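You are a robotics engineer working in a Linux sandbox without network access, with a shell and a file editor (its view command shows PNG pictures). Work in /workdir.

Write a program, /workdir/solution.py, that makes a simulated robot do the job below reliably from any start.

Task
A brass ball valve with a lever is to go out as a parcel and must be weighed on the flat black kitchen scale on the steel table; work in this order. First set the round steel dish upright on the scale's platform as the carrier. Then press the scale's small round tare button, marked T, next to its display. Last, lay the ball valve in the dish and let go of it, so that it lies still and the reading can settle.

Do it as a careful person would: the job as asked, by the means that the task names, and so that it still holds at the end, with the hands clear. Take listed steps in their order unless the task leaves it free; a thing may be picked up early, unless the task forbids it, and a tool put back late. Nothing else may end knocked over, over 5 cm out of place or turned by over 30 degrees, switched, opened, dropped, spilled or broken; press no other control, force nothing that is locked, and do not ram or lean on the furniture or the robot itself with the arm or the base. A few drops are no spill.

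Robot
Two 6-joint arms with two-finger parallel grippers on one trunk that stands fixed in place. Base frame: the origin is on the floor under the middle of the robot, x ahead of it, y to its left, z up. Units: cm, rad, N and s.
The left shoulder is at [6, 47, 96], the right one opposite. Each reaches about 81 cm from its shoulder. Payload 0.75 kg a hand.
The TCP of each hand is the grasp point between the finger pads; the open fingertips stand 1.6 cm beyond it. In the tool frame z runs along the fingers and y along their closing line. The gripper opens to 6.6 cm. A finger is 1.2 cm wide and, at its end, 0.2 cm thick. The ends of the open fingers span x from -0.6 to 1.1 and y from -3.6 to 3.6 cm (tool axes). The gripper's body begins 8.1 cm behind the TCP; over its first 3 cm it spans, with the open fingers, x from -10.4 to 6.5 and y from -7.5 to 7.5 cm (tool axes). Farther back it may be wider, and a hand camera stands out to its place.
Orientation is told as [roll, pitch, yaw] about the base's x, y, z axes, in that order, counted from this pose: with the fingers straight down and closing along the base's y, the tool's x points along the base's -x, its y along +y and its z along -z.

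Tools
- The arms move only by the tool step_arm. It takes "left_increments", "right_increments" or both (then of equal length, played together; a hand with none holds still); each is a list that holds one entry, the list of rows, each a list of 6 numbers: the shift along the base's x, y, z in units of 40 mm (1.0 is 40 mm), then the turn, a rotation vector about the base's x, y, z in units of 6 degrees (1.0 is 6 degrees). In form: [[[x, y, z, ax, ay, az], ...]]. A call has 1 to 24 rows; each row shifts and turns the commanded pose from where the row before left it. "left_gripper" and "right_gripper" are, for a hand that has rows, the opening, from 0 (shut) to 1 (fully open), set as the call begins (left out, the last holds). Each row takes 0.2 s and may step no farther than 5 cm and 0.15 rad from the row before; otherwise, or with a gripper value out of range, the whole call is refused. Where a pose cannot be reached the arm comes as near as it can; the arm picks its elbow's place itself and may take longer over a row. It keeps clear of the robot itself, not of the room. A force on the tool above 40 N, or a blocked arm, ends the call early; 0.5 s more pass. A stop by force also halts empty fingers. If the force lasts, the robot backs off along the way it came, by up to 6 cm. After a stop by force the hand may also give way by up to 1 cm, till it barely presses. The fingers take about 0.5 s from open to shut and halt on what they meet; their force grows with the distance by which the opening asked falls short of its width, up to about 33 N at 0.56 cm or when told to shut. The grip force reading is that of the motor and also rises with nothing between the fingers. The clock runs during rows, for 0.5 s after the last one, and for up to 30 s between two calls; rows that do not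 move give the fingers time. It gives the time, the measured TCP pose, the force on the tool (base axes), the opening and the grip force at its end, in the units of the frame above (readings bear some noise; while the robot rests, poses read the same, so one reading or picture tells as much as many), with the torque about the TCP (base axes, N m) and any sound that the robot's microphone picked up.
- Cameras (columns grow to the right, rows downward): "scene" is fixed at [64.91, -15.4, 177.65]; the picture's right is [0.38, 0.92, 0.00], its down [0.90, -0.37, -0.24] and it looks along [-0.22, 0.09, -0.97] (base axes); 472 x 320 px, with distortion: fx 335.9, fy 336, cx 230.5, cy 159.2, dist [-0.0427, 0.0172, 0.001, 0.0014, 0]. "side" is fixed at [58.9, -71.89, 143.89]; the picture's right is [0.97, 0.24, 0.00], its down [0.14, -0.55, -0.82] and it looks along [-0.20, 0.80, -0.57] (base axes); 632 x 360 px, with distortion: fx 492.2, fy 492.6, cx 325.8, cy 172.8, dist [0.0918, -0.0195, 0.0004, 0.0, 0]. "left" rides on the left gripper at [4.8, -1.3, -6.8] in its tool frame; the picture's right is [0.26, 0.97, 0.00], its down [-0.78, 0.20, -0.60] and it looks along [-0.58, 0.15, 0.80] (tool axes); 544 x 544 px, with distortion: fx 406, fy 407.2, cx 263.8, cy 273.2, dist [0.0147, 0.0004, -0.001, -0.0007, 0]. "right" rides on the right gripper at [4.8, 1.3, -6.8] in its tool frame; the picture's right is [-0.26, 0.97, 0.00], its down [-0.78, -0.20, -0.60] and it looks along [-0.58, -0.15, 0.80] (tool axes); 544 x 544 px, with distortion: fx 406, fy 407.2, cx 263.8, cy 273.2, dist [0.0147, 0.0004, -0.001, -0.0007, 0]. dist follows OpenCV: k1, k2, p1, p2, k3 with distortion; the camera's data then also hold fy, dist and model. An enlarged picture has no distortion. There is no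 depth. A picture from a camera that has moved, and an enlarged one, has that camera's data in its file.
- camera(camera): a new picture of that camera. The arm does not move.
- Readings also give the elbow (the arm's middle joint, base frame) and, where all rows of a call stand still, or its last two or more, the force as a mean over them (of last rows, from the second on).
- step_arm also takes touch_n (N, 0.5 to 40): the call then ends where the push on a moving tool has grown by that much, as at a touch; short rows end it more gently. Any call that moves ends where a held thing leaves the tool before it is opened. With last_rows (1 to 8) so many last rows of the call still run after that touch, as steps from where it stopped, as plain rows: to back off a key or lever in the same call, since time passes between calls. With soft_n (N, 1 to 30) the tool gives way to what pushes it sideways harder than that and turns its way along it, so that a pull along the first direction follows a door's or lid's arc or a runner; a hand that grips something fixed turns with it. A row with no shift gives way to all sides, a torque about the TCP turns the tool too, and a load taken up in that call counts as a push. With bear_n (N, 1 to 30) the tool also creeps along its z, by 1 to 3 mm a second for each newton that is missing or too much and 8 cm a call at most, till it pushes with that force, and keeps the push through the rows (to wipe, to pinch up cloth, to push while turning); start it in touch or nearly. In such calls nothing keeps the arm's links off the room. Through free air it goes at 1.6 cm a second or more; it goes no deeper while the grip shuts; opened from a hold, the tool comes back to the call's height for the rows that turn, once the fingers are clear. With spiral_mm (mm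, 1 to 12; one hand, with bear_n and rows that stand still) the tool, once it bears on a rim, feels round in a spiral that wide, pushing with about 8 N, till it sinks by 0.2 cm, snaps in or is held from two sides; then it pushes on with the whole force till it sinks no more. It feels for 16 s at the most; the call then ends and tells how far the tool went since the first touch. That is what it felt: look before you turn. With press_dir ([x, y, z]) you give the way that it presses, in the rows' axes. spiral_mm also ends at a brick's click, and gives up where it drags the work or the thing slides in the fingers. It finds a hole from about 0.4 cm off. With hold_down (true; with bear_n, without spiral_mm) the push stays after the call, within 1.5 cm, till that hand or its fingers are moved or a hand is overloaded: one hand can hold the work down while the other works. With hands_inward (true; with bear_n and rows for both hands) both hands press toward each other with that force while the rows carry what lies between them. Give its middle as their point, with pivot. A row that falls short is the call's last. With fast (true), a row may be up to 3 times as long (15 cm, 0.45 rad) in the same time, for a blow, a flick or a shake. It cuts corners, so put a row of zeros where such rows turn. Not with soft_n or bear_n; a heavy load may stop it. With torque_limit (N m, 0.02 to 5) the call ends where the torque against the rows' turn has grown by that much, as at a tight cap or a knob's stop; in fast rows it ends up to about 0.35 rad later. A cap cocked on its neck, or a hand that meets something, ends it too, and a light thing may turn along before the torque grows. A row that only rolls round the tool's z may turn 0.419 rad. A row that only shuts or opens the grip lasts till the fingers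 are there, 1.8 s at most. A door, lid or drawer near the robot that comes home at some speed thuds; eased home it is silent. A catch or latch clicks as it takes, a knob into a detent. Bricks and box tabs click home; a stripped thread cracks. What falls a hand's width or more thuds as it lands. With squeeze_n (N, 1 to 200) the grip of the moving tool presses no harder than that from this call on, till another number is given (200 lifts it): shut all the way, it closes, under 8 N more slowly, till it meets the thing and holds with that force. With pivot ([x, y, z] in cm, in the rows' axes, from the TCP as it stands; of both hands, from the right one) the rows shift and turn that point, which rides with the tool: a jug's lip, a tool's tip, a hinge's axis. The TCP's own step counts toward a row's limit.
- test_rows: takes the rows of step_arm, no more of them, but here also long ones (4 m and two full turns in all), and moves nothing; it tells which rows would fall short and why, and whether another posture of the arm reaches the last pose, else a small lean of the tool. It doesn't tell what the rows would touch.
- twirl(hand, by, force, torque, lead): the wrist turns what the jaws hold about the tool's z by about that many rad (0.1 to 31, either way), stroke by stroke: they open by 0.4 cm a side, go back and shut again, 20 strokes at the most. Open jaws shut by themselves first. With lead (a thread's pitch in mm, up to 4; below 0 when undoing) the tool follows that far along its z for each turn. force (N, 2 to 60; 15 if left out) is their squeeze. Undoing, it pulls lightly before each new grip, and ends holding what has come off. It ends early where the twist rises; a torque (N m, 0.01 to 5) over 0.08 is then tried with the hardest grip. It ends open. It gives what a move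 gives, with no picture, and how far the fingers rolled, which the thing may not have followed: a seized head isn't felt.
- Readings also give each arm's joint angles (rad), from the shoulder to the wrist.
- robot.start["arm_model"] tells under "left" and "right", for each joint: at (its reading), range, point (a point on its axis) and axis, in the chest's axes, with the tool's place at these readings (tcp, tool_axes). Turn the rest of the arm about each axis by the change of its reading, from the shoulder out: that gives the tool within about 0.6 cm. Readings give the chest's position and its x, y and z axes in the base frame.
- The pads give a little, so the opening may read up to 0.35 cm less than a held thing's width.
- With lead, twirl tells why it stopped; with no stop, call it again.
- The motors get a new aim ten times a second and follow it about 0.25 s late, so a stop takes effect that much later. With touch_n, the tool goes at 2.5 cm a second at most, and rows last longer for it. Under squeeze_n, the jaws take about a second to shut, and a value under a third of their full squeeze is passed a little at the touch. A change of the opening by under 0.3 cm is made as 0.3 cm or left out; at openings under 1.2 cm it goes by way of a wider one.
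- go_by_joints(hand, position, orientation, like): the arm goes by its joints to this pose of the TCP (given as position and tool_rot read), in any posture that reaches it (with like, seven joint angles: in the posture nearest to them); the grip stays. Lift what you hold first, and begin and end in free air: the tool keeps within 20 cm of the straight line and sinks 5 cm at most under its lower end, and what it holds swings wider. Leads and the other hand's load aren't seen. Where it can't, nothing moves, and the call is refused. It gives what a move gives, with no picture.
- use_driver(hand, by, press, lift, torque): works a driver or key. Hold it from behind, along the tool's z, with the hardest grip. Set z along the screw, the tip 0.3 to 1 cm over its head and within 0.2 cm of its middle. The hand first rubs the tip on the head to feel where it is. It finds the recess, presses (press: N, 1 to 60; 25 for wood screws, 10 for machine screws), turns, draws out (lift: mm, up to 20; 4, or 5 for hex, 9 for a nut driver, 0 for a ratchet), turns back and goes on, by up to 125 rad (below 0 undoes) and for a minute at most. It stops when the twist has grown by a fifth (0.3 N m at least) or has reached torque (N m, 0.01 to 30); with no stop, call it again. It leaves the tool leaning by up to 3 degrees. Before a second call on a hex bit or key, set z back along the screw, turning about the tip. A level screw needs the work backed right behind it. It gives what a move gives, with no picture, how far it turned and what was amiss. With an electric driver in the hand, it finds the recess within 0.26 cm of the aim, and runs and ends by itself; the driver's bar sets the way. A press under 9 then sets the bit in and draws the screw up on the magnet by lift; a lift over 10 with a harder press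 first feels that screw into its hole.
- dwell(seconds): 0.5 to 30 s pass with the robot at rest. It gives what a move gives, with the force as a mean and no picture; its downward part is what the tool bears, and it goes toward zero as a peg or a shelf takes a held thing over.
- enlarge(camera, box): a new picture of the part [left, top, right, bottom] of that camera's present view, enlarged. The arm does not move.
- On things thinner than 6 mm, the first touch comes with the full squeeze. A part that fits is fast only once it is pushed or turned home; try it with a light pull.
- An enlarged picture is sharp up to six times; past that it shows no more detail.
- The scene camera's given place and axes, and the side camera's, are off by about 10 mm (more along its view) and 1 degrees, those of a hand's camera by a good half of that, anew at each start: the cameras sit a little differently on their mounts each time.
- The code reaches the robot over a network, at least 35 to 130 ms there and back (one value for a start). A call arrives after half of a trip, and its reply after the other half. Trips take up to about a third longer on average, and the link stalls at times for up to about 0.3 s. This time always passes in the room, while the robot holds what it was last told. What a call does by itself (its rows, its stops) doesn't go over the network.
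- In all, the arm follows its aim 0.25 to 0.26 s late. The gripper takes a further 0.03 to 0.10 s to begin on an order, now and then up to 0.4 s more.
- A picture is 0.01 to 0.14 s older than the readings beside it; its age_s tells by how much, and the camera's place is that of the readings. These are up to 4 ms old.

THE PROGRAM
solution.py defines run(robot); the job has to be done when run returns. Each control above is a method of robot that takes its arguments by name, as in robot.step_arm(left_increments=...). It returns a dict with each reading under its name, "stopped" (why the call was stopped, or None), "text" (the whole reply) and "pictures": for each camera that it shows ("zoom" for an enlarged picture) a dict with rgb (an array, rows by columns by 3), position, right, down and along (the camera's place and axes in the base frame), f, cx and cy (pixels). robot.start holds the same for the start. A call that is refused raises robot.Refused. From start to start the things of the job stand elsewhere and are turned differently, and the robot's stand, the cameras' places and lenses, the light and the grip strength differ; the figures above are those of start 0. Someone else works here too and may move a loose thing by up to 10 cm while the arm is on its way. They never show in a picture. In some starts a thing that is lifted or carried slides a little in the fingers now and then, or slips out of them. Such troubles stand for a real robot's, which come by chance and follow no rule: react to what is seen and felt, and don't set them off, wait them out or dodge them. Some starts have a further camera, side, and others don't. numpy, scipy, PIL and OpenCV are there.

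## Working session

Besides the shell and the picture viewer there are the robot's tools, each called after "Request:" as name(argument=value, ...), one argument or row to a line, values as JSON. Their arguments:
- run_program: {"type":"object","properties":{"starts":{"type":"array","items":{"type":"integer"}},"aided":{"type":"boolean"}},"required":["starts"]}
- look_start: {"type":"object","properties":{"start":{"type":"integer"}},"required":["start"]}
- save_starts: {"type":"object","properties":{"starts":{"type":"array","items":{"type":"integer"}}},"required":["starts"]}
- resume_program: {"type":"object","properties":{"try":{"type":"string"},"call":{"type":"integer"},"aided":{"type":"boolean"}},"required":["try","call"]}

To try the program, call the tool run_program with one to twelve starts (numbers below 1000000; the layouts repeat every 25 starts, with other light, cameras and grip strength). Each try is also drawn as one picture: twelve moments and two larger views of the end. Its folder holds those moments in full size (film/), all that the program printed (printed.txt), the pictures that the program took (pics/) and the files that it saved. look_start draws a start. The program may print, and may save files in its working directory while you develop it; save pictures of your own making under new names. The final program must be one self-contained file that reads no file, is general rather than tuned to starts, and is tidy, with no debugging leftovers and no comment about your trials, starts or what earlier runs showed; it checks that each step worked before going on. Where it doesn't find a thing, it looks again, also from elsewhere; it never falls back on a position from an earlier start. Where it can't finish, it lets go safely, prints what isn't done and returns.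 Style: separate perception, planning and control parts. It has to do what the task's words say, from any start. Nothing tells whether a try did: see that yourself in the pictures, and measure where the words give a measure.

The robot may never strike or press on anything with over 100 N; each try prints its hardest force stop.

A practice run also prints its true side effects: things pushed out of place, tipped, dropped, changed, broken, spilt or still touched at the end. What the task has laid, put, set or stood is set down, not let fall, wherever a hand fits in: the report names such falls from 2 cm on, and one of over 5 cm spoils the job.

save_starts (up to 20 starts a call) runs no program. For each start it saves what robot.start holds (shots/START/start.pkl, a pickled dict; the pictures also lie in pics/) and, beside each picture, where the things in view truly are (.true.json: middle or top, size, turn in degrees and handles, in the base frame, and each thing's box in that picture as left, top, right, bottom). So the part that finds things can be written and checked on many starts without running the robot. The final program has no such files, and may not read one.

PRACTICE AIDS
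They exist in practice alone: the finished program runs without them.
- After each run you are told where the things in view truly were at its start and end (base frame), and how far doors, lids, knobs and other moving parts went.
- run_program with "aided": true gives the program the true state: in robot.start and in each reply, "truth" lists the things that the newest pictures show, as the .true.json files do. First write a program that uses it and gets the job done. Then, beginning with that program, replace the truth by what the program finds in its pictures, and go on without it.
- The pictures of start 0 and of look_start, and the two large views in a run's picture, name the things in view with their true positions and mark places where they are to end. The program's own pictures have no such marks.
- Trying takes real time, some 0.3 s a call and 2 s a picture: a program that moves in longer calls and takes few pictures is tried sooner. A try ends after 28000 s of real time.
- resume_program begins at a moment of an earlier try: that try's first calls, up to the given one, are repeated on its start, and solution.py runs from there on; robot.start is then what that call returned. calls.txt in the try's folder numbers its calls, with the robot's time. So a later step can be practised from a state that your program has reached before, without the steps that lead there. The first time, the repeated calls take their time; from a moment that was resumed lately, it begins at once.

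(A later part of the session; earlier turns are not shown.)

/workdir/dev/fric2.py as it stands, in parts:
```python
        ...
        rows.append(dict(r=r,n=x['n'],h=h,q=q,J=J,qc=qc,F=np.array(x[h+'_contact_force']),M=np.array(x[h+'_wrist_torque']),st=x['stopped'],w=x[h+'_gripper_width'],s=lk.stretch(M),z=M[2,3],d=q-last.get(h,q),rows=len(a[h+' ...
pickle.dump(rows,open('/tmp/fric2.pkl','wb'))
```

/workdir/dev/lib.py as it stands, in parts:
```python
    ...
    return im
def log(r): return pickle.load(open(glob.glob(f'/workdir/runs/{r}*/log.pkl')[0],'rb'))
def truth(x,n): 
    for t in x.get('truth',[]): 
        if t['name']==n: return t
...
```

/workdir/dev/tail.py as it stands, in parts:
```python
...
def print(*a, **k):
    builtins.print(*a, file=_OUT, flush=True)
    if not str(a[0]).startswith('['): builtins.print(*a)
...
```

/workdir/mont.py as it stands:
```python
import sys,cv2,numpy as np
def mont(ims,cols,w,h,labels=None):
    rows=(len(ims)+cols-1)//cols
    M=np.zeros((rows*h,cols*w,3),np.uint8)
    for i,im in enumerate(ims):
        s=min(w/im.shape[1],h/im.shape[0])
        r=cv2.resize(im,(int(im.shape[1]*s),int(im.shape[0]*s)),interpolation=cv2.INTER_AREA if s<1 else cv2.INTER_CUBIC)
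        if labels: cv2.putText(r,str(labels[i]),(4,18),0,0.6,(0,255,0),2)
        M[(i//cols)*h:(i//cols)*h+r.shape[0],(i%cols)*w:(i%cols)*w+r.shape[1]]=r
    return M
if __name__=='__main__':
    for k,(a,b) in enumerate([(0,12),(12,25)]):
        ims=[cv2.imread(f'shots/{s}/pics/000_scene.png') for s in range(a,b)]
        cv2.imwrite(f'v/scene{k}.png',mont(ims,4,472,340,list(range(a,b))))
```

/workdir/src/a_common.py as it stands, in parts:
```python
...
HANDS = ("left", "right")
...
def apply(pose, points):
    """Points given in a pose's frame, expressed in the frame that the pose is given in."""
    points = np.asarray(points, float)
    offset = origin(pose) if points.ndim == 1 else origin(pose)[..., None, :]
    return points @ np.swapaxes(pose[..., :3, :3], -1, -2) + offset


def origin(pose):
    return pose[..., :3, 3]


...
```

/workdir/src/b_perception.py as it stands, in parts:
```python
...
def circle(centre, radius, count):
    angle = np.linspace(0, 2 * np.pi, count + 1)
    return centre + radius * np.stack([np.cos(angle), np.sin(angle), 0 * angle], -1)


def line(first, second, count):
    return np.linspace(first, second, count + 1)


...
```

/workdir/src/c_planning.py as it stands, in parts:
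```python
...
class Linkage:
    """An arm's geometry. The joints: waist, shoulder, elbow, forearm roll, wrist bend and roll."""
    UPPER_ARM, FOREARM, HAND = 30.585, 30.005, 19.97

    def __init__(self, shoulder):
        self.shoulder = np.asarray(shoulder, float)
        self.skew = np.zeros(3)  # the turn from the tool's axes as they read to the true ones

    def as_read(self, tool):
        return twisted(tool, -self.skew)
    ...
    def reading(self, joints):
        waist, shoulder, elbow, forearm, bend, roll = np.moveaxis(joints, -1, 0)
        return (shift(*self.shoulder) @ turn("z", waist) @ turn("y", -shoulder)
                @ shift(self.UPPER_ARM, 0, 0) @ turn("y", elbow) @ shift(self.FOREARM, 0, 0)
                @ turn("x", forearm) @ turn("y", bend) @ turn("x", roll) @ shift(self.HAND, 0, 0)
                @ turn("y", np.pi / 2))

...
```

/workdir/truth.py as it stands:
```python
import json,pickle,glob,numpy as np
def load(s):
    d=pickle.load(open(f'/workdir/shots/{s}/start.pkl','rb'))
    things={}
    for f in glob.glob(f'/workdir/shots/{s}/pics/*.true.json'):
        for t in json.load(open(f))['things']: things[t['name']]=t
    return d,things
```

```bash
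cd /workdir; cut -c1-230 runs/009_start2/trace.txt | grep -v "sight(scale\|sight(dish" | grep -n "" | sed -n '/take(left, Grip(valve/,+18p' | head -30; python - <<'EOF'
exec(open('/workdir/dev/lib.py').read())
for r in ('009_start2','007_start1','009_start0','009_start24','009_start15'):
    print(r)
    for name,x in log(r):
        if name=='step_arm':
            h='left' if 'left_increments' in x['args'] else 'right'
            if x[h+'_gripper_force']>15 and x[h+'_gripper_width']>1.0:
                print('  ',x['n'],x['clock'],x[h+'_position'],x[h+'_gripper_width'],x[h+'_gripper_force'],x[h+'_contact_force'],x[h+'_wrist_torque'],x.get('heard'), (x.get('stopped') or '')[:30])
EOF
```

```text
56:[54 105s] > take(left, Grip(valve at [-0.14 -0.02  0.63] lean 35 askew 10 open 6.6))
57:[55 108s]   move(2..[58.97  9.19 93.19] yaw 147 tilt 35, 3.00, inf) -> None (0.0s) left err [-0.12  0.07 -0.48] F [3.2, -1.4, 6.8] w 6.60
58:[56 108s]   follow(left, valve) -> Sighting([61.49  7.44 86.66] yaw -43 tilt 0 cam [0.01 0.   0.03] score 0.95) (0.2s) | true [61.6, 7.3, 87.2] yaw -44.0 tilt 0
59:[57 110s]   move(1..[60.29  8.23 89.95] yaw 147 tilt 35, 0.80) -> None (0.0s) left err [-0.01 -0.01  0.  ] F [-7.9, 4.5, 4.4] w 6.60
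60:[58 110s]   follow(left, valve) -> Sighting([61.54  7.49 86.61] yaw -43 tilt 0 cam [0.   0.   0.01] score 0.92) (0.2s) | true [61.6, 7.3, 87.2] yaw -44.0 tilt 0
61:[59 112s]   move(1..[61.42  7.57 87.24] yaw 147 tilt 35, 0.80) -> None (0.0s) left err [-0.07  0.16 -0.34] F [-20.8, 16.6, 0.9] w 6.60
62:[60 112s]   follow(left, valve) -> Sighting([61.51  7.76 86.73] yaw -40 tilt 0 cam [0.01 0.03 0.01] score 0.87) (0.1s) | true [61.6, 7.3, 87.2] yaw -44.0 tilt 0
63:[63 116s]   move(1..[61.39  7.83 87.36] yaw 150 tilt 35, 0.60) -> None (0.0s) left err [ 0.   -0.04 -0.06] F [17.6, -14.4, -3.9] w 6.60
64:[64]   opening left 0.0 w 3.44 | true [61.7, 7.5, 87.3] yaw -44.0 tilt 0
65:[66 121s]   move(1..[61.39  7.83 89.56] yaw 150 tilt 35, 0.70) -> None (0.0s) left err [0.21 0.08 0.54] F [23.0, -15.3, 1.7] w 1.51| true [61.7, 7.8, 87.2] yaw -34.0 tilt 0
66:[66 121s] > put(left, Grip(valve at [-0.14 -0.02  0.63] lean 35 askew 10 open 6.6), [53.9  22.81 89.69] yaw -50 tilt 0, True)
67:Setback: the fingers don't hold the valve
68:[66 121s] > recover()
69:[67 124s]   move(1..[59.06  9.37 95.95] yaw 150 tilt 36, 1.00) -> None (0.0s) left err [-0.15 -0.16 -1.37] F [22.1, -16.5, -3.1] w 1.51
70:[67 124s] > survey()
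71:[68 128s]   move(2..[ 29.  33. 110.] yaw 180 tilt 0, 3.00, inf) -> None (0.0s) left err [ 0.17 -0.22  2.4 ] F [10.5, -7.1, 4.2] w 1.51
72:   !! heard 69 thud, thud
73:[69]   opening left 6.6 w 6.59 
74:[70 131s]   sight(valve, view, 0.00) -> None (0.0s) | true [-111.3, 69.0, 5.3] yaw -180.0 tilt 109
009_start2
   451 761.4 [72.38, -29.53, 87.68] 3.4 32.7 [13.2, 4.9, -1.3] [0.02, -0.2, 0.29] None 
   452 763.1 [72.45, -29.37, 89.15] 3.4 33.0 [6.8, 3.7, -9.8] [-0.14, 0.19, -0.28] None 
   453 764.3 [72.57, -29.35, 89.85] 3.4 33.3 [26.5, 12.0, -8.3] [-0.06, 0.18, -0.24] None 
   454 769.8 [44.99, -12.24, 91.0] 3.4 32.9 [-11.7, -20.3, -0.5] [0.16, -0.12, 0.38] None 
   455 771.5 [41.29, -9.83, 91.09] 3.4 33.1 [-9.0, -22.6, -0.9] [0.19, -0.12, 0.36] None 
   456 772.7 [41.25, -9.72, 89.66] 3.4 32.7 [-0.6, 1.8, 2.4] [-0.32, -0.06, -0.19] None 
   457 774.1 [41.2, -9.77, 88.4] 3.4 33.0 [1.6, 7.3, 4.1] [-0.24, 0.03, -0.27] None 
   458 775.0 [41.26, -9.83, 88.34] 3.36 31.9 [2.9, 10.6, 6.7] [-0.18, 0.12, -0.31] None 
   459 776.0 [41.28, -9.85, 88.32] 3.36 31.3 [-1.8, 0.6, 8.5] [-0.1, 0.14, -0.22] None 
   460 776.8 [41.26, -9.85, 88.37] 3.36 31.1 [-7.2, -15.4, -3.6] [0.23, -0.02, 0.27] None 
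   473 810.4 [40.57, -9.64, 87.14] 3.28 33.4 [-4.5, 8.7, 3.2] [0.31, 0.08, 0.0] None 
   474 811.9 [40.42, -9.41, 87.77] 3.28 33.3 [-1.2, 1.6, -11.4] [-0.35, -0.12, -0.02] None 
   475 813.3 [40.47, -9.6, 88.92] 3.28 32.8 [16.6, -26.9, -5.2] [0.31, 0.28, 0.02] None 
   476 818.2 [55.16, 7.46, 95.64] 3.28 32.4 [-24.1, 14.2, -6.1] [-0.1, -0.37, 0.16] None 
   477 819.1 [55.27, 7.64, 94.84] 3.28 33.5 [-5.7, 6.1, 0.5] [0.04, 0.19, -0.09] None 
   478 821.3 [55.1, 7.6, 91.73] 3.28 33.2 [0.2, 0.1, 3.0] [0.29, 0.29, -0.11] None 
   479 822.2 [55.14, 7.58, 91.5] 3.28 33.3 [4.6, -2.7, 5.6] [0.27, 0.29, -0.14] None 
   480 823.2 [55.12, 7.58, 91.04] 3.28 33.1 [4.4, -2.9, 4.2] [0.27, 0.29, -0.15] None 
   481 824.2 [55.11, 7.57, 90.61] 3.28 33.4 [5.7, -2.6, 4.2] [0.3, 0.27, -0.13] None 
   482 825.1 [55.11, 7.56, 90.37] 3.28 33.1 [5.4, -2.1, 5.7] [0.29, 0.33, -0.14] None 
   483 826.0 [55.26, 7.41, 90.33] 3.28 33.2 [9.5, -5.8, 9.4] [0.24, 0.37, -0.13] None 
   484 827.0 [55.3, 7.36, 90.32] 3.28 33.1 [9.7, -5.3, 10.6] [0.24, 0.35, -0.14] None 
   485 827.8 [55.33, 7.27, 90.32] 3.28 33.2 [4.0, -3.2, -2.2] [0.02, -0.04, 0.0] None 
007_start1
   83 151.2 [65.52, -14.48, 88.13] 3.28 32.8 [16.1, 10.2, -0.1] [-0.12, 0.29, -0.11] None 
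   84 154.0 [64.47, -14.75, 88.14] 3.28 32.9 [4.6, 2.9, -6.9] [0.08, -0.21, 0.09] None 
   85 159.3 [40.47, -1.6, 90.57] 3.28 33.4 [-8.5, -22.1, -2.4] [0.24, -0.11, 0.33] None 
   86 160.2 [40.35, -1.38, 89.12] 3.28 33.6 [-0.1, 2.9, 3.1] [-0.37, -0.05, -0.2] None 
   87 161.2 [40.28, -1.48, 88.57] 3.28 32.8 [0.6, 3.7, 3.5] [-0.37, -0.03, -0.2] None 
   88 162.1 [40.34, -1.48, 88.2] 3.28 33.0 [0.5, 3.2, 3.3] [-0.2, 0.18, -0.27] None 
   89 163.1 [40.46, -1.47, 87.96] 3.28 33.1 [1.0, 6.0, 3.9] [-0.28, 0.2, -0.32] None 
   90 164.0 [40.51, -1.47, 87.96] 3.28 33.2 [1.1, 4.0, 7.5] [-0.37, 0.27, -0.29] None 
   91 165.0 [40.58, -1.44, 87.94] 3.28 33.2 [0.1, 3.4, 10.1] [-0.45, 0.28, -0.3] None 
   92 165.7 [40.58, -1.44, 88.01] 3.28 33.0 [-4.4, -12.2, -5.8] [0.35, 0.0, 0.25] None 
   103 191.1 [40.44, -1.19, 87.38] 3.22 32.8 [-8.7, 16.8, 1.3] [-0.45, -0.03, -0.06] None 
   104 192.7 [40.58, -1.38, 89.89] 3.22 33.0 [-5.2, 7.9, -7.7] [-0.33, -0.31, -0.04] None 
   105 197.0 [53.47, 13.03, 94.54] 2.97 32.6 [-21.5, 14.3, -7.5] [-0.27, -0.33, 0.01] None 
   106 199.2 [53.67, 13.27, 90.33] 2.97 32.6 [2.7, -1.0, 3.6] [0.23, 0.38, 0.03] None 
   107 200.1 [53.62, 12.95, 90.89] 2.97 33.1 [-19.3, 16.0, -5.1] [-0.2, -0.42, -0.09] None 
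   108 201.1 [53.51, 12.93, 90.24] 2.97 32.8 [2.7, -1.8, 3.9] [0.33, 0.28, -0.02] None 
   109 202.0 [53.51, 12.88, 90.11] 2.97 32.6 [-0.4, 0.7, 6.1] [0.34, 0.43, 0.02] None 
   110 203.0 [53.6, 12.83, 90.11] 2.97 32.9 [9.6, -7.9, 15.3] [0.53, 0.55, 0.11] None 
   111 203.9 [53.64, 12.8, 90.11] 2.97 32.5 [8.3, -5.3, 17.1] [0.58, 0.56, 0.09] None 
   112 204.7 [53.78, 12.74, 90.51] 2.97 32.6 [-16.8, 14.1, -5.4] [-0.27, -0.22, -0.05] None 
009_start0
   92 170.6 [69.85, -17.94, 87.22] 3.4 33.2 [22.4, 11.6, -0.8] [0.1, 0.02, 0.02] None 
   93 172.5 [69.73, -18.01, 88.7] 3.4 32.7 [-0.7, -0.9, -13.1] [0.15, -0.38, 0.11] None 
   94 173.7 [69.8, -17.99, 89.39] 3.4 33.4 [26.6, 14.9, -6.6] [-0.24, 0.4, -0.11] None 
   95 179.3 [40.12, -6.18, 91.54] 3.38 31.6 [-6.9, -18.4, -0.9] [0.21, -0.05, 0.36] None 
   96 181.0 [37.03, -5.21, 91.62] 3.38 31.8 [-5.3, -19.1, -1.8] [0.29, 0.01, 0.41] None 
   97 182.2 [36.82, -4.98, 90.02] 3.38 32.2 [0.4, 3.3, 3.9] [-0.31, -0.14, -0.24] None 
   98 183.6 [36.78, -5.03, 88.5] 3.38 31.9 [-0.6, 3.8, 3.8] [-0.37, -0.13, -0.22] None 
   99 184.8 [36.77, -5.08, 88.12] 3.38 31.9 [-1.2, 0.2, 2.3] [-0.31, -0.07, -0.26] None 
   100 185.8 [36.77, -5.04, 87.87] 3.38 32.2 [0.2, 4.0, 3.4] [-0.24, 0.09, -0.3] None 
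   101 186.9 [36.88, -5.01, 87.73] 3.38 31.5 [0.1, 5.1, 5.9] [-0.36, 0.03, -0.32] None 
   102 188.0 [36.93, -4.99, 87.71] 3.38 31.4 [-1.8, 1.6, 9.0] [-0.45, -0.02, -0.37] None 
   103 188.8 [36.93, -4.96, 87.71] 3.38 31.6 [-4.1, -13.0, -2.5] [0.21, 0.08, 0.16] None 
   117 222.9 [37.67, -3.94, 87.56] 3.21 33.4 [-10.4, 23.1, -0.2] [-0.32, -0.25, -0.09] None 
   118 224.7 [37.57, -3.96, 88.98] 3.21 32.9 [1.9, -3.2, -8.7] [-0.24, -0.23, -0.09] None 
   119 226.0 [37.62, -3.97, 89.36] 3.21 33.5 [10.6, -23.9, -5.3] [0.1, -0.04, 0.02] None 
   120 230.8 [54.23, 10.73, 95.63] 3.21 33.0 [-19.7, 14.4, -5.5] [0.26, 0.23, 0.06] None 
   121 231.8 [54.18, 11.04, 94.64] 3.21 33.2 [22.0, -16.6, -1.2] [0.2, 0.28, 0.0] None 
   122 233.9 [53.88, 11.22, 91.3] 3.21 32.9 [7.3, -4.5, 2.7] [0.19, 0.34, 0.03] None 
   123 234.9 [53.81, 11.24, 91.04] 3.21 33.2 [5.4, -3.7, 1.8] [0.29, 0.2, 0.04] None 
   124 236.0 [53.85, 11.18, 90.98] 3.21 33.3 [4.1, -1.9, 2.8] [0.24, 0.28, 0.06] None 
   125 237.2 [53.92, 11.13, 90.78] 3.21 33.1 [7.9, -6.2, 7.0] [0.28, 0.33, 0.08] None 
   126 238.0 [53.86, 11.07, 90.89] 3.21 32.8 [-8.6, 6.4, -7.2] [-0.15, -0.28, -0.07] None 
009_start24
   451 761.4 [72.38, -29.53, 87.68] 3.4 32.7 [13.2, 4.9, -1.3] [0.02, -0.2, 0.29] None 
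   452 763.1 [72.45, -29.37, 89.15] 3.4 33.0 [6.8, 3.7, -9.8] [-0.14, 0.19, -0.28] None 
   453 764.3 [72.57, -29.35, 89.85] 3.4 33.3 [26.5, 12.0, -8.3] [-0.06, 0.18, -0.24] None 
   454 769.8 [44.99, -12.24, 91.0] 3.4 32.9 [-11.7, -20.3, -0.5] [0.16, -0.12, 0.38] None 
   455 771.5 [41.29, -9.83, 91.09] 3.4 33.1 [-9.0, -22.6, -0.9] [0.19, -0.12, 0.36] None 
   456 772.7 [41.25, -9.72, 89.66] 3.4 32.7 [-0.6, 1.8, 2.4] [-0.32, -0.06, -0.19] None 
   457 774.1 [41.2, -9.77, 88.4] 3.4 33.0 [1.6, 7.3, 4.1] [-0.24, 0.03, -0.27] None 
   458 775.0 [41.26, -9.83, 88.34] 3.36 31.9 [2.9, 10.6, 6.7] [-0.18, 0.12, -0.31] None 
   459 776.0 [41.28, -9.85, 88.32] 3.36 31.3 [-1.8, 0.6, 8.5] [-0.1, 0.14, -0.22] None 
   460 776.8 [41.26, -9.85, 88.37] 3.36 31.1 [-7.2, -15.4, -3.6] [0.23, -0.02, 0.27] None 
   473 810.4 [40.57, -9.64, 87.14] 3.28 33.4 [-4.5, 8.7, 3.2] [0.31, 0.08, 0.0] None 
   474 811.9 [40.42, -9.41, 87.77] 3.28 33.3 [-1.2, 1.6, -11.4] [-0.35, -0.12, -0.02] None 
   475 813.3 [40.47, -9.6, 88.92] 3.28 32.8 [16.6, -26.9, -5.2] [0.31, 0.28, 0.02] None 
   476 818.2 [55.16, 7.46, 95.64] 3.28 32.4 [-24.1, 14.2, -6.1] [-0.1, -0.37, 0.16] None 
   477 819.1 [55.27, 7.64, 94.84] 3.28 33.5 [-5.7, 6.1, 0.5] [0.04, 0.19, -0.09] None 
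   478 821.3 [55.1, 7.6, 91.73] 3.28 33.2 [0.2, 0.1, 3.0] [0.29, 0.29, -0.11] None 
   479 822.2 [55.14, 7.58, 91.5] 3.28 33.3 [4.6, -2.7, 5.6] [0.27, 0.29, -0.14] None 
   480 823.2 [55.12, 7.58, 91.04] 3.28 33.1 [4.4, -2.9, 4.2] [0.27, 0.29, -0.15] None 
   481 824.2 [55.11, 7.57, 90.61] 3.28 33.4 [5.7, -2.6, 4.2] [0.3, 0.27, -0.13] None 
   482 825.1 [55.11, 7.56, 90.37] 3.28 33.1 [5.4, -2.1, 5.7] [0.29, 0.33, -0.14] None 
   483 826.0 [55.26, 7.41, 90.33] 3.28 33.2 [9.5, -5.8, 9.4] [0.24, 0.37, -0.13] None 
   484 827.0 [55.3, 7.36, 90.32] 3.28 33.1 [9.7, -5.3, 10.6] [0.24, 0.35, -0.14] None 
   485 827.8 [55.33, 7.27, 90.32] 3.28 33.2 [4.0, -3.2, -2.2] [0.02, -0.04, 0.0] None 
009_start15
   114 195.5 [72.17, -18.27, 87.32] 2.55 25.6 [-12.5, -4.9, 2.9] [-0.23, 0.31, -0.02] None 
   115 197.3 [72.02, -18.43, 87.86] 2.55 24.7 [-2.2, -0.5, -10.5] [0.07, -0.29, 0.0] None 
   116 198.3 [72.0, -18.52, 87.81] 2.55 25.0 [-12.1, -5.6, -2.3] [0.13, -0.26, 0.08] None stopped in row 3 (right hand):
   117 199.4 [72.16, -18.51, 87.71] 2.55 25.3 [29.4, 13.2, -4.2] [-0.12, 0.43, -0.02] None 
   118 200.6 [72.07, -18.34, 87.53] 2.55 24.7 [33.3, 17.0, -6.2] [-0.22, 0.39, -0.07] None 
   119 201.8 [71.97, -18.62, 87.41] 2.55 25.5 [1.5, 1.1, -11.7] [0.19, -0.26, 0.02] None 
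   120 202.7 [72.06, -18.56, 87.53] 2.55 25.2 [6.5, 4.2, 0.4] [-0.18, 0.38, -0.05] None 
   121 203.8 [72.1, -18.53, 87.45] 2.55 25.7 [10.0, 3.9, 1.2] [-0.11, 0.44, -0.1] None 
   122 204.6 [72.3, -18.44, 87.96] 2.55 24.7 [-18.8, -8.1, -6.2] [0.04, -0.3, 0.01] None 
   138 233.5 [71.68, -18.67, 87.16] 2.55 25.0 [-21.4, -10.2, 3.3] [-0.25, 0.24, -0.03] None 
   139 235.3 [71.75, -18.67, 88.67] 2.55 24.9 [-9.4, -4.8, -9.6] [0.24, -0.21, 0.08] None 
   140 236.5 [71.73, -18.68, 88.43] 2.55 24.5 [24.7, 10.4, -7.4] [0.13, -0.02, 0.03] None 
   141 237.6 [71.56, -18.68, 88.4] 2.55 25.3 [8.0, 4.1, -10.7] [0.09, -0.25, 0.06] None 
   142 238.8 [71.14, -18.47, 89.19] 2.55 25.2 [-30.8, -15.4, -1.4] [0.08, -0.22, 0.04] None stopped in row 3 (right hand):
   143 239.9 [71.79, -18.81, 87.25] 2.55 25.4 [-29.7, -13.5, 1.3] [-0.27, 0.38, -0.09] None 
   144 241.1 [71.85, -18.69, 87.37] 2.55 24.7 [33.1, 14.5, -5.2] [-0.06, 0.48, -0.13] None 
   145 242.3 [71.75, -18.57, 87.46] 2.55 24.7 [24.8, 11.5, -10.2] [0.2, -0.21, 0.07] None 
   146 243.2 [71.66, -18.68, 87.12] 2.55 25.1 [27.2, 13.4, 0.7] [-0.05, 0.33, -0.12] None 
   147 244.2 [71.69, -18.65, 87.1] 2.55 25.2 [23.9, 11.6, 2.6] [-0.05, 0.36, -0.08] None 
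   148 245.1 [71.74, -18.66, 87.09] 2.55 25.2 [20.2, 9.8, 3.5] [-0.04, 0.36, -0.07] None 
   149 245.9 [71.71, -18.67, 87.1] 2.55 24.7 [32.9, 16.9, -4.0] [-0.06, 0.35, -0.11] None 
   167 278.0 [71.72, -18.61, 87.23] 2.57 24.8 [-28.9, -13.7, 1.0] [0.11, -0.3, 0.09] None 
   168 279.6 [71.76, -18.58, 88.54] 2.57 24.8 [-9.5, -5.0, -9.9] [0.23, -0.15, 0.11] None 
   169 280.7 [71.85, -18.59, 88.68] 2.57 24.3 [31.3, 15.0, -4.2] [-0.09, 0.44, -0.11] None 
   170 281.8 [71.48, -18.53, 88.38] 2.57 25.1 [-30.8, -15.7, -1.8] [0.1, -0.23, 0.08] None stopped in row 2 (right hand):
   171 282.9 [71.8, -18.77, 87.52] 2.57 25.0 [3.7, 3.5, 4.8] [-0.19, 0.26, -0.09] None 
   172 284.1 [71.97, -18.58, 88.35] 2.55 25.5 [29.0, 15.3, -4.2] [-0.22, 0.35, -0.12] None 
   173 285.0 [71.85, -18.59, 87.64] 2.55 24.6 [6.3, 3.9, 3.4] [-0.23, 0.38, -0.13] None 
   174 286.0 [71.84, -18.54, 87.49] 2.55 25.3 [-4.5, -3.6, 4.9] [-0.1, 0.4, -0.11] None 
   175 286.9 [71.9, -18.51, 87.45] 2.55 25.0 [2.4, 0.6, 5.2] [0.07, 0.17, -0.03] None 
   176 287.9 [71.95, -18.5, 87.41] 2.55 24.3 [1.9, 0.6, 6.8] [-0.07, 0.23, -0.13] None 
   177 288.7 [72.01, -18.53, 87.41] 2.55 24.9 [17.6, 8.6, 0.5] [-0.09, 0.38, -0.17] None 
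   195 320.7 [71.91, -18.49, 87.12] 2.57 24.8 [-22.0, -9.5, 2.1] [0.09, -0.32, 0.15] None 
   196 322.3 [71.81, -18.65, 87.72] 2.57 25.0 [-3.4, -2.9, -11.0] [0.24, -0.19, 0.09] None 
   197 323.6 [71.87, -18.43, 88.6] 2.57 24.8 [0.5, -1.4, -12.3] [0.11, -0.26, 0.09] None 
   198 324.7 [71.81, -18.49, 89.04] 2.57 25.3 [-24.8, -12.6, -1.5] [0.12, -0.25, 0.11] None stopped in row 3 (right hand):
   199 326.0 [71.78, -18.37, 87.2] 2.57 24.7 [7.6, 3.9, 2.9] [-0.13, 0.4, -0.16] None 
   200 327.1 [71.84, -18.45, 87.35] 2.57 24.9 [2.1, 1.7, -8.0] [-0.03, 0.3, -0.13] None 
   201 328.3 [71.98, -18.6, 87.48] 2.57 25.3 [29.1, 13.9, -9.1] [-0.02, 0.35, -0.06] None 
   202 329.1 [71.82, -18.73, 87.17] 2.57 25.4 [-26.0, -14.0, -2.2] [0.1, -0.26, 0.13] None stopped in row 2 (right hand):
```

```bash
cd /workdir; sed -i "s#glob.glob(f'/workdir/runs/{r}\*/log.pkl')\[0\]#(glob.glob(f'/workdir/runs/{r}/log.pkl') or glob.glob(f'/workdir/runs/{r}*/log.pkl'))[0]#" dev/lib.py; python - <<'EOF'
exec(open('/workdir/dev/lib.py').read())
for r in ('009_start24','009_start15','009_start13','009_start7','009_start0','009_start2','007_start1'):
    print(r); last={}
    for name,x in log(r):
        for t in x.get('truth',[]):
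            c=np.array(t.get('centre') or t.get('middle') or [0,0,0],float); n=t['name']
            held=any(x['state'][h+'_gripper_force']>15 and x['state'][h+'_gripper_width']>0.1 for h in HANDS)
            if n in last and np.linalg.norm((c-last[n][1])[:2])>1.2 and not (held and n!='kitchen scale'):
                print('  ',n,'calls',last[n][0],x['n'],last[n][1],c,t.get('yaw'),'L',x['state']['left_position'],'R',x['state']['right_position'])
            last[n]=x['n'],c
EOF
```

```text
009_start24
   steel parts dish calls 21 22 [ 45.6 -23.8  87.1] [ 41.2 -27.9  87.1] -81.0 L [28.62, 33.54, 110.69] R [40.83, -30.09, 91.2]
   kitchen scale calls 352 361 [52.1  3.  85.9] [53.3  7.2 85.9] -89.0 L [28.54, 33.57, 110.84] R [47.1, -11.37, 90.68]
009_start15
009_start13
   steel parts dish calls 19 20 [ 48.1 -18.5  87.1] [ 40.7 -12.9  87.1] 92.0 L [28.82, 33.23, 111.02] R [50.26, -26.82, 95.08]
   ball valve calls 109 110 [ 75.3 -17.5  87.2] [ 76.9 -17.3  87.2] 140.0 L [28.83, 32.95, 112.02] R [77.03, -21.54, 87.83]
   ball valve calls 157 158 [ 77.8 -16.6  87.2] [ 78.7 -15.8  87.2] 108.0 L [28.8, 32.99, 112.06] R [75.75, -15.96, 87.72]
   ball valve lever calls 157 158 [ 76.6 -15.6  89.8] [ 78.2 -14.4  89.8] None L [28.8, 32.99, 112.06] R [75.75, -15.96, 87.72]
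009_start7
   ball valve calls 89 90 [67.8 -7.7 87.2] [68.6 -6.6 87.2] 172.0 L [29.17, 32.8, 111.57] R [69.83, -8.48, 87.28]
009_start0
009_start2
   ball valve calls 68 69 [ 27.6  32.8 109.6] [-98.2  66.4  14. ] -3.0 L [29.22, 32.8, 112.38] R [28.74, -33.24, 111.58]
   ball valve calls 69 70 [-98.2  66.4  14. ] [-111.3   69.     5.3] -180.0 L [29.22, 32.8, 112.38] R [28.74, -33.24, 111.58]
   ball valve calls 70 71 [-111.3   69.     5.3] [-151.4   80.6    4.6] 157.0 L [29.22, 32.8, 112.38] R [28.74, -33.24, 111.58]
   ball valve calls 71 72 [-151.4   80.6    4.6] [-160.6   79.8    1.6] 168.0 L [46.21, 16.84, 109.22] R [28.74, -33.24, 111.59]
007_start1
   steel parts dish calls 18 19 [ 40.8 -11.1  87.1] [48.6 -5.9 87.1] 55.0 L [36.27, -3.75, 94.49] R [28.55, -33.65, 111.23]
```

```bash
cd /workdir; python - <<'EOF'
exec(open('/workdir/dev/lib.py').read())
for name,x in log('009_start24'):
    if x['n'] in (43,44,45,46) or 300<x['n']<367:
        t=truth(x,'kitchen scale'); d=truth(x,'steel parts dish')
        if x['state']['right_gripper_width']<1: print(x['n'],name,x['state']['right_position'],x['state']['right_contact_force'],t and (t['centre'],t['yaw']),d and (d['centre'],d['tilt']),bool(x.get('stopped')), len(x['args'].get('right_increments',[[]])[0]))
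EOF
cat runs/009_start24/printed.txt | tail -5 | cut -c1-300
```

```text
43 step_arm [49.28, -3.17, 90.84] [-18.0, -20.1, -5.0] ([52.0, 2.6, 85.9], -90.0) ([54.0, 1.9, 89.1], 3) False 4
44 step_arm [48.89, -2.64, 90.85] [25.2, 28.3, -2.2] ([52.0, 2.6, 85.9], -90.0) ([53.6, 2.5, 89.2], 4) False 3
45 step_arm [48.97, -2.67, 91.13] [1.7, 3.0, 0.6] ([52.0, 2.6, 85.9], -90.0) ([53.7, 2.5, 89.5], 4) True 3
46 step_arm [40.58, -32.96, 91.32] [16.4, 6.0, -6.0] ([52.0, 2.6, 85.9], -90.0) ([43.2, -26.3, 89.7], 2) False 24
301 step_arm [41.54, -41.04, 88.41] [4.1, -1.7, 10.6] None ([43.1, -34.4, 87.1], 0) False 4
302 step_arm [41.29, -41.24, 90.52] [-0.8, 0.9, -14.1] None ([42.9, -34.6, 89.0], 3) False 5
303 step_arm [48.17, -10.11, 90.56] [-17.1, -17.0, -5.2] ([52.1, 3.0, 85.9], -89.0) ([52.2, -4.5, 89.1], 3) False 24
304 step_arm [49.34, -2.55, 90.51] [-23.7, -28.2, -6.0] ([52.1, 3.0, 85.9], -89.0) ([53.4, 3.1, 89.1], 3) False 9
305 step_arm [49.02, -2.54, 90.74] [-16.9, -18.9, -5.2] ([52.1, 3.0, 85.9], -89.0) ([53.0, 3.1, 89.3], 4) True 3
306 step_arm [42.18, -33.46, 91.4] [15.5, 4.5, -7.3] ([52.1, 3.0, 85.9], -89.0) ([44.2, -26.8, 90.2], 2) False 24
307 step_arm [41.56, -40.99, 91.18] [15.1, 1.8, -5.5] None ([43.2, -34.3, 89.9], 1) False 9
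308 step_arm [41.56, -41.27, 89.41] [2.4, -1.7, 4.9] None ([43.2, -34.6, 87.9], 2) False 5
309 step_arm [41.43, -41.16, 89.06] [2.7, -1.4, 3.6] None ([43.1, -34.6, 87.5], 3) False 2
310 step_arm [41.5, -41.19, 88.71] [2.7, -1.8, 6.7] None ([43.2, -34.6, 87.2], 2) False 2
311 step_arm [41.54, -41.22, 88.39] [-1.0, -2.4, 7.9] None ([43.2, -34.6, 87.1], 0) False 2
312 step_arm [41.61, -41.24, 88.34] [0.0, -3.8, 14.2] None ([43.2, -34.6, 87.1], 0) False 2
313 step_arm [41.66, -41.23, 88.3] [-5.7, -5.7, 23.5] None ([43.2, -34.6, 87.1], 0) False 2
314 step_arm [41.66, -41.21, 88.29] [0.9, -1.0, -2.5] None ([43.2, -34.6, 87.1], 0) False 1
329 step_arm [41.88, -41.79, 88.58] [-6.3, -0.5, 7.8] None ([43.1, -35.0, 87.1], 0) False 4
330 step_arm [41.84, -42.08, 90.64] [-1.1, 0.3, -14.1] None ([43.1, -35.3, 88.9], 3) False 5
331 step_arm [48.13, -12.58, 90.61] [-16.2, -15.0, -5.2] ([52.1, 3.0, 85.9], -89.0) ([51.9, -6.6, 89.1], 3) False 24
332 step_arm [49.3, -2.9, 90.79] [-24.2, -27.5, -6.8] ([52.1, 3.0, 85.9], -89.0) ([53.1, 3.0, 89.2], 4) False 11
333 step_arm [49.04, -2.38, 90.83] [11.4, 13.4, -6.0] ([52.1, 3.0, 85.9], -89.0) ([52.9, 3.6, 89.4], 5) False 3
334 step_arm [49.15, -2.35, 91.46] [3.5, 4.6, -10.8] ([52.1, 3.0, 85.9], -89.0) ([53.0, 3.6, 90.1], 4) False 3
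335 step_arm [49.26, -2.31, 91.53] [-8.1, -8.6, -3.8] ([52.1, 3.0, 85.9], -89.0) ([53.1, 3.7, 90.2], 4) True 2
336 step_arm [43.43, -34.87, 91.24] [16.7, 4.3, -5.9] ([52.1, 3.0, 85.9], -89.0) ([45.9, -28.2, 89.9], 2) False 24
337 step_arm [41.37, -42.16, 91.41] [10.7, 1.0, -7.1] None ([42.7, -35.3, 89.9], 2) False 9
338 step_arm [42.01, -42.16, 89.85] [2.6, -2.4, 5.1] None ([43.4, -35.4, 88.2], 2) False 5
339 step_arm [42.01, -42.11, 89.39] [2.7, -0.5, 5.1] None ([43.4, -35.4, 87.7], 2) False 2
340 step_arm [42.04, -42.11, 89.07] [2.7, -0.3, 4.3] None ([43.4, -35.4, 87.4], 2) False 2
341 step_arm [42.03, -42.13, 88.72] [1.2, -0.8, 5.7] None ([43.4, -35.4, 87.2], 1) False 2
342 step_arm [42.08, -42.13, 88.53] [1.8, -2.3, 8.5] None ([43.4, -35.4, 87.1], 0) False 2
343 step_arm [42.11, -42.14, 88.49] [-0.1, -3.6, 19.9] None ([43.4, -35.4, 87.1], 0) False 2
344 step_arm [42.11, -42.11, 88.49] [4.8, 0.0, -1.4] None ([43.4, -35.4, 87.1], 0) False 1
359 step_arm [42.03, -42.71, 88.77] [-1.2, -0.4, 9.5] None ([43.3, -35.9, 87.1], 0) False 4
360 step_arm [42.02, -42.83, 90.43] [-1.1, 1.0, -14.6] None ([43.3, -36.1, 88.5], 3) False 5
361 step_arm [47.1, -11.37, 90.68] [-16.2, -16.5, -4.5] ([53.3, 7.2, 85.9], -89.0) ([51.2, -5.6, 88.8], 4) False 24
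362 step_arm [49.31, -2.63, 90.98] [-25.0, -27.6, -7.1] ([53.4, 7.3, 85.9], -89.0) ([53.2, 3.3, 89.2], 4) False 10
363 step_arm [49.29, -2.27, 90.9] [7.5, 8.6, -7.6] ([53.4, 7.3, 85.9], -89.0) ([53.1, 3.7, 89.3], 4) False 2
364 step_arm [49.23, -2.34, 91.49] [-16.1, -17.2, -5.1] ([53.4, 7.3, 85.9], -89.0) ([53.1, 3.7, 89.9], 4) True 2
365 step_arm [43.27, -34.11, 91.23] [16.2, 4.7, -6.6] ([53.4, 7.3, 85.9], -89.0) ([45.4, -27.3, 89.7], 2) False 24
366 step_arm [42.02, -42.64, 91.11] [13.7, 0.4, -6.2] ([53.4, 7.3, 85.9], -89.0) ([43.4, -35.8, 89.4], 2) False 10
   !! stopped at call 364 stopped in row 2 (right hand): the force on the tool passed its limit at 40 N (the readings are from after the stop); the commanded pose is now the measured one
Setback: the right arm was stopped: stopped in row 2 (right hand): the force on the tool passed its limit at 40 N (the readings are from after the stop); the commanded pose is now the measured one
   !! heard 433 click
Done: the dish is on the scale, the scale is tared and the valve lies in the dish.
calls 491 clock 839.5
```

```bash
cd /workdir; cat > /tmp/a.py <<'EOF'
exec(open('/workdir/dev/lib.py').read())
R=[r for r in pickle.load(open('/tmp/fric2.pkl','rb')) if not r['st'] and r['qc'] is not None and r['rows']>4]
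im=np.full((900,1400,3),255,np.uint8)
kind=np.array([0 if (r['w']>4 or r['w']<.05) else 1 if r['w']<1 else 2 for r in R])
E=np.array([r['qc']-r['q'] for r in R])*1000; Q=np.array([r['q'] for r in R])
reach=np.array([np.linalg.norm(origin(r['T'])[:2]-(6,47 if r['h']=='left' else -47)) for r in R])
def plot(x,y,x0,y0,xr,yr,lab):
    cv2.rectangle(im,(x0,y0),(x0+440,y0+420),(0,0,0)); cv2.putText(im,lab+' x%s y%s'%(xr,yr),(x0+5,y0+15),0,.45,(0,0,0))
    yy=int(y0+420-420*(0-yr[0])/(yr[1]-yr[0])); cv2.line(im,(x0,yy),(x0+440,yy),(200,200,200))
    for a,b,s in zip(x,y,kind): cv2.circle(im,(int(x0+440*(a-xr[0])/(xr[1]-xr[0])),int(y0+420-420*(b-yr[0])/(yr[1]-yr[0]))),2,[(255,0,0),(0,160,0),(0,0,255)][s],-1)
for i,(lab,yr) in enumerate((('waist',(-15,15)),('shoulder',(-50,50)),('elbow',(-30,30)),('fore',(-30,30)),('bend',(-30,30)),('roll',(-30,30)))):
    plot(reach,E[:,i],10+460*(i%3),10+440*(i//3),(20,80),yr,lab)
cv2.imwrite('v/f.png',im)
EOF
python /tmp/a.py
```

```text
(no output)
```

View /workdir/v/f.png

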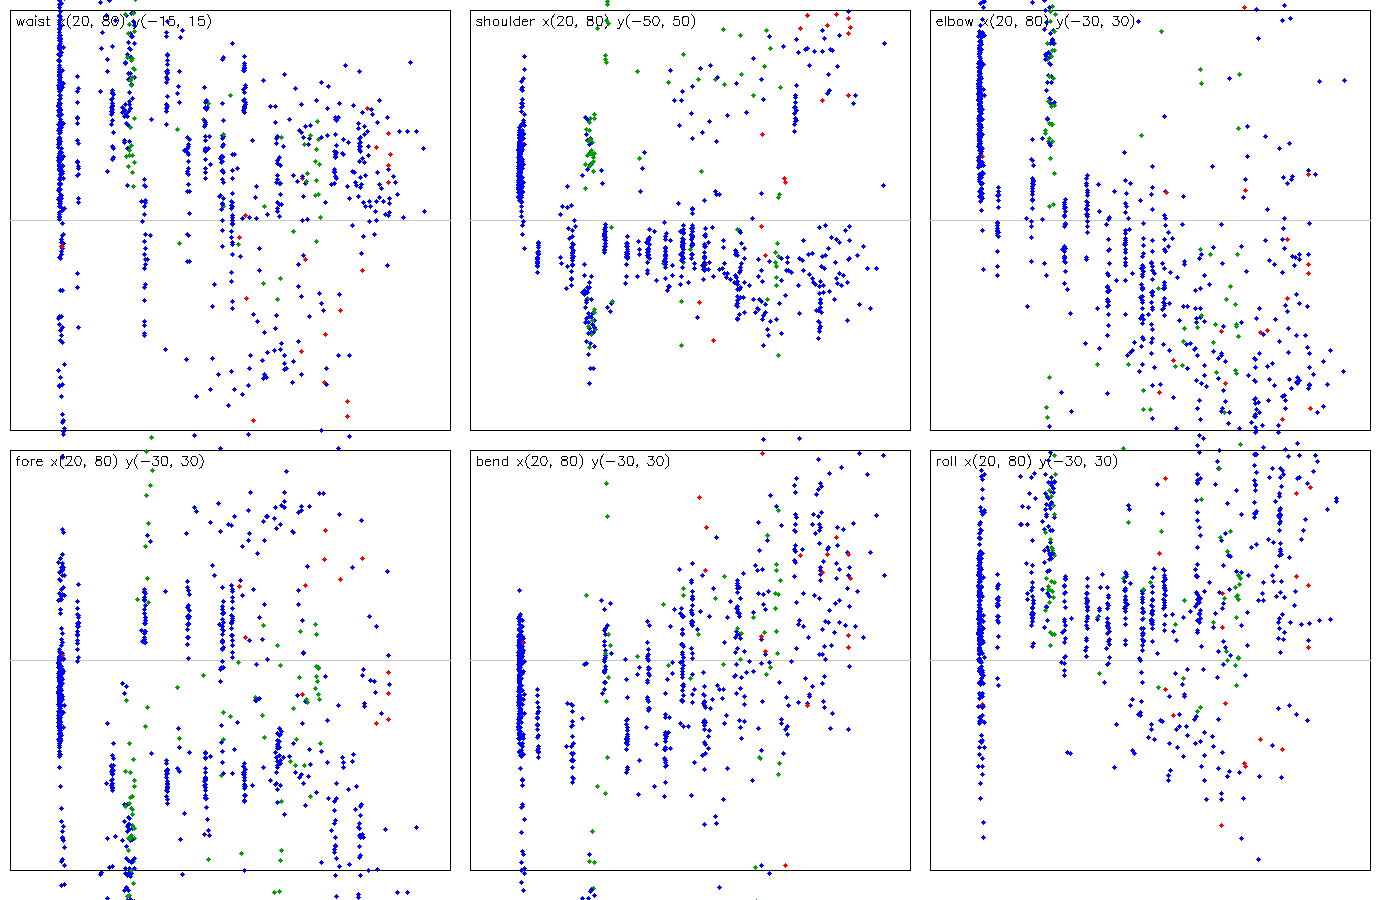

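```bash
cd /workdir; cat > /tmp/a.py <<'EOF'
exec(open('/workdir/dev/lib.py').read())
R=pickle.load(open('/tmp/fric2.pkl','rb'))
lk=Linkage((0,0,0))
def Jw(q):
    f=lambda q: apply(lk.reading(q),(0,0,-lk.HAND))/100
    return np.stack([(f(q+1e-5*np.eye(6)[i])-f(q))/1e-5 for i in range(3)],1)
names=['sh s','sh s*G','sh G','sh L','sh s*L','el s','el s*G','el G','el L','be L','be G','sh 1','el 1']
def feats(r):
    q=r['q']; T=lk.reading(q); rad=np.array([np.cos(q[0]),np.sin(q[0]),0])
    el=lk.UPPER_ARM*np.cos(q[1]); wr=apply(T,(0,0,-lk.HAND))@rad; tcp=origin(T)@rad
    tau=Jw(q).T@r['F']; load=0.3*(.05<r['w']<1)+0.25*(1<r['w']<4)
    G=(0.3*el+0.4*wr+0.3*tcp)/50; Ge=(0.6*(wr-el)+0.4*(tcp-el))/30
    L=load*(tcp+6*(r['w']<1))/15; Le=load*(tcp-el+6*(r['w']<1))/15; Lb=load*(tcp-wr+6*(r['w']<1))/15
    s=-np.sign(tau[1]+1.5*L); e=-np.sign(tau[2]-1.5*Le-0.5)
    J=r['J'][:3]*100
    cols=[J[:,1]*s,J[:,1]*s*G,J[:,1]*G,J[:,1]*L,J[:,1]*s*L,J[:,2]*e,J[:,2]*e*Ge,J[:,2]*Ge,J[:,2]*Le,J[:,4]*Lb,J[:,4]*(tcp-wr)/15,J[:,1],J[:,2]]
    err=origin(lk.reading(r['qc']))-origin(T)
    return np.array(cols).T/1000,err,tau,load
A=[];b=[];last={};info=[]
for r in R:
    k=r['r'],r['h']
    if r['st'] or r['qc'] is None: last.pop(k,None); continue
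    if r['rows']<=5 or (r['r']=='009_start2' and r['n']>150): continue
    f=feats(r)
    if abs(f[2][1])<1.0: continue
    if k in last: A.append(f[0]-last[k][0]); b.append(f[1]-last[k][1]); info.append((r['r'],r['n'],f[3]))
    last[k]=f
A=np.array(A);b=np.array(b)
def fit(cols):
    a=A[:,:,cols].reshape(-1,len(cols)); y=b.ravel(); w=np.ones(len(y))
    for _ in range(10):
        k=np.linalg.lstsq(a*w[:,None],y*w,rcond=None)[0]; res=a@k-y; w=1/np.sqrt(1+(res/.4)**2)
    res=res.reshape(-1,3); print({names[c]:round(v,1) for c,v in zip(cols,k)},'rms',np.sqrt((res**2).mean(0)),'med',np.median(abs(res),0),len(res)); return res
fit([0,5]); fit([0,5,2,7]); fit([0,1,2,3,5,6,7,8]); fit([1,2,3,6,7,8]);fit([1,2,3,4,6,7,8,9,10]); fit([1,2,3,5]); res=fit(list(range(13)))
for i in np.argsort(-abs(res[:,2]))[:10]: print(info[i],res[i])
EOF
python /tmp/a.py
```

```text
{'sh s': np.float64(11.2), 'el s': np.float64(11.5)} rms [0.43 1.14 0.95] med [0.16 0.15 0.33] 451
{'sh s': np.float64(19.9), 'el s': np.float64(7.0), 'sh G': np.float64(34.8), 'el G': np.float64(-11.4)} rms [0.39 1.14 0.31] med [0.11 0.12 0.16] 451
{'sh s': np.float64(7.4), 'sh s*G': np.float64(15.4), 'sh G': np.float64(27.2), 'sh L': np.float64(8.1), 'el s': np.float64(7.7), 'el s*G': np.float64(0.2), 'el G': np.float64(-14.9), 'el L': np.float64(-3.2)} rms [0.39 1.14 0.18] med [0.09 0.11 0.09] 451
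{'sh s*G': np.float64(24.2), 'sh G': np.float64(23.2), 'sh L': np.float64(9.0), 'el s*G': np.float64(8.0), 'el G': np.float64(-18.2), 'el L': np.float64(-3.1)} rms [0.39 1.14 0.21] med [0.1  0.11 0.1 ] 451
{'sh s*G': np.float64(23.9), 'sh G': np.float64(22.8), 'sh L': np.float64(8.4), 'sh s*L': np.float64(-0.0), 'el s*G': np.float64(7.9), 'el G': np.float64(-12.0), 'el L': np.float64(-6.7), 'be L': np.float64(23.8), 'be G': np.float64(-15.9)} rms [0.39 1.14 0.2 ] med [0.1  0.11 0.1 ] 451
{'sh s*G': np.float64(24.2), 'sh G': np.float64(28.8), 'sh L': np.float64(10.4), 'el s': np.float64(8.0)} rms [0.4  1.14 0.2 ] med [0.13 0.15 0.11] 451
{'sh s': np.float64(7.2), 'sh s*G': np.float64(15.0), 'sh G': np.float64(28.5), 'sh L': np.float64(8.4), 'sh s*L': np.float64(1.8), 'el s': np.float64(12.0), 'el s*G': np.float64(-4.0), 'el G': np.float64(-2.8), 'el L': np.float64(-3.2), 'be L': np.float64(6.7), 'be G': np.float64(-11.5), 'sh 1': np.float64(-1.9), 'el 1': np.float64(-9.5)} rms [0.39 1.14 0.17] med [0.1  0.11 0.09] 451
('009_start13', 53, 0.0) [ 0.48 -0.45  0.8 ]
('009_start15', 139, 0.25) [ 0.26 -0.17  0.8 ]
('009_start13', 110, 0.0) [-0.08 -0.39 -0.64]
('009_start0', 93, 0.25) [-0.05 -0.37 -0.59]
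('009_start15', 54, 0.3) [-0.03  0.07 -0.58]
('009_start0', 106, 0.0) [-0.02 -0.18  0.54]
('009_start13', 142, 0.0) [-0.34 -0.07 -0.54]
('009_start15', 53, 0.3) [ 0.18 -0.04  0.5 ]
('009_start2', 57, 0.0) [-0.43 -0.03 -0.47]
('009_start13', 111, 0.0) [0.15 0.43 0.44]
```

```bash
cd /workdir; cat > /tmp/a.py <<'EOF'
exec(open('/workdir/dev/lib.py').read())
R=pickle.load(open('/tmp/fric2.pkl','rb'))
lk=Linkage((0,0,0))
def Jw(q):
    f=lambda q: apply(lk.reading(q),(0,0,-lk.HAND))/100
    return np.stack([(f(q+1e-5*np.eye(6)[i])-f(q))/1e-5 for i in range(3)],1)
names=['sh s','sh s*G','sh G','sh L','el s','el G','sh 1','el 1','sh T','start z']
def feats(r,first):
    q=r['q']; T=lk.reading(q); rad=np.array([np.cos(q[0]),np.sin(q[0]),0])
    el=lk.UPPER_ARM*np.cos(q[1]); wr=apply(T,(0,0,-lk.HAND))@rad; tcp=origin(T)@rad
    tau=Jw(q).T@r['F']; load=1.0*(.05<r['w']<4)
    G=wr/50; L=load*G
    s=-np.sign(tau[1]+1.5*L); e=-np.sign(tau[2]-L-0.5)
    J=r['J'][:3]*100
    cols=[J[:,1]*s,J[:,1]*s*G,J[:,1]*G,J[:,1]*L,J[:,2]*e,J[:,2]*G,J[:,1],J[:,2],J[:,1]*tcp/50,np.zeros(3)]
    err=origin(lk.reading(r['qc']))-origin(T)
    return np.array(cols).T/1000,err,tau,load
A=[];b=[];last={};info=[]
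for r in R:
    k=r['r'],r['h']
    if r['st']: last[k]=(np.zeros((3,10)),np.zeros(3),'stop'); continue
    if k not in last: z=np.zeros((3,10)); z[2,9]=1; last[k]=(z,np.zeros(3),'start')
    if r['rows']<=5 or r['rows']==24 or (r['r']=='009_start2' and r['n']>150): continue
    f=feats(r,0)
    if abs(f[2][1])<1.0: continue
    A.append(f[0]-last[k][0]); b.append(f[1]-last[k][1]); info.append((r['r'],r['n'],f[3],last[k][2] if isinstance(last[k][2],str) else ''))
    last[k]=f
A=np.array(A);b=np.array(b)
def fit(cols):
    a=A[:,:,cols].reshape(-1,len(cols)); y=b.ravel(); w=np.ones(len(y))
    for _ in range(10):
        k=np.linalg.lstsq(a*w[:,None],y*w,rcond=None)[0]; res=a@k-y; w=1/np.sqrt(1+(res/.4)**2)
    res=res.reshape(-1,3); print({names[c]:float(round(v,1)) for c,v in zip(cols,k)},'rms',np.sqrt((res**2).mean(0)),'med',np.median(abs(res),0),len(res)); return res
fit([1,2,3,4,9]); fit([1,2,3,4,6,9]); fit([1,2,3,4,5,6,7,8,9]);  fit([1,2,3,4,5,9]); fit([0,1,2,3,4,5,9]); res=fit([1,3,4,8,9])
for i in range(len(info)): 
    if info[i][3]: print(info[i],res[i],b[i])
EOF
python /tmp/a.py
```

```text
Traceback (most recent call last):
  File "/tmp/a.py", line 24, in <module>
    f=feats(r,0)
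  File "/tmp/a.py", line 16, in feats
    err=origin(lk.reading(r['qc']))-origin(T)
               ~~~~~~~~~~^^^^^^^^^
  File "/workdir/src/c_planning.py", line 143, in reading
    waist, shoulder, elbow, forearm, bend, roll = np.moveaxis(joints, -1, 0)
                                                  ~~~~~~~~~~~^^^^^^^^^^^^^^^
numpy.exceptions.AxisError: source: axis -1 is out of bounds for array of dimension 0
```

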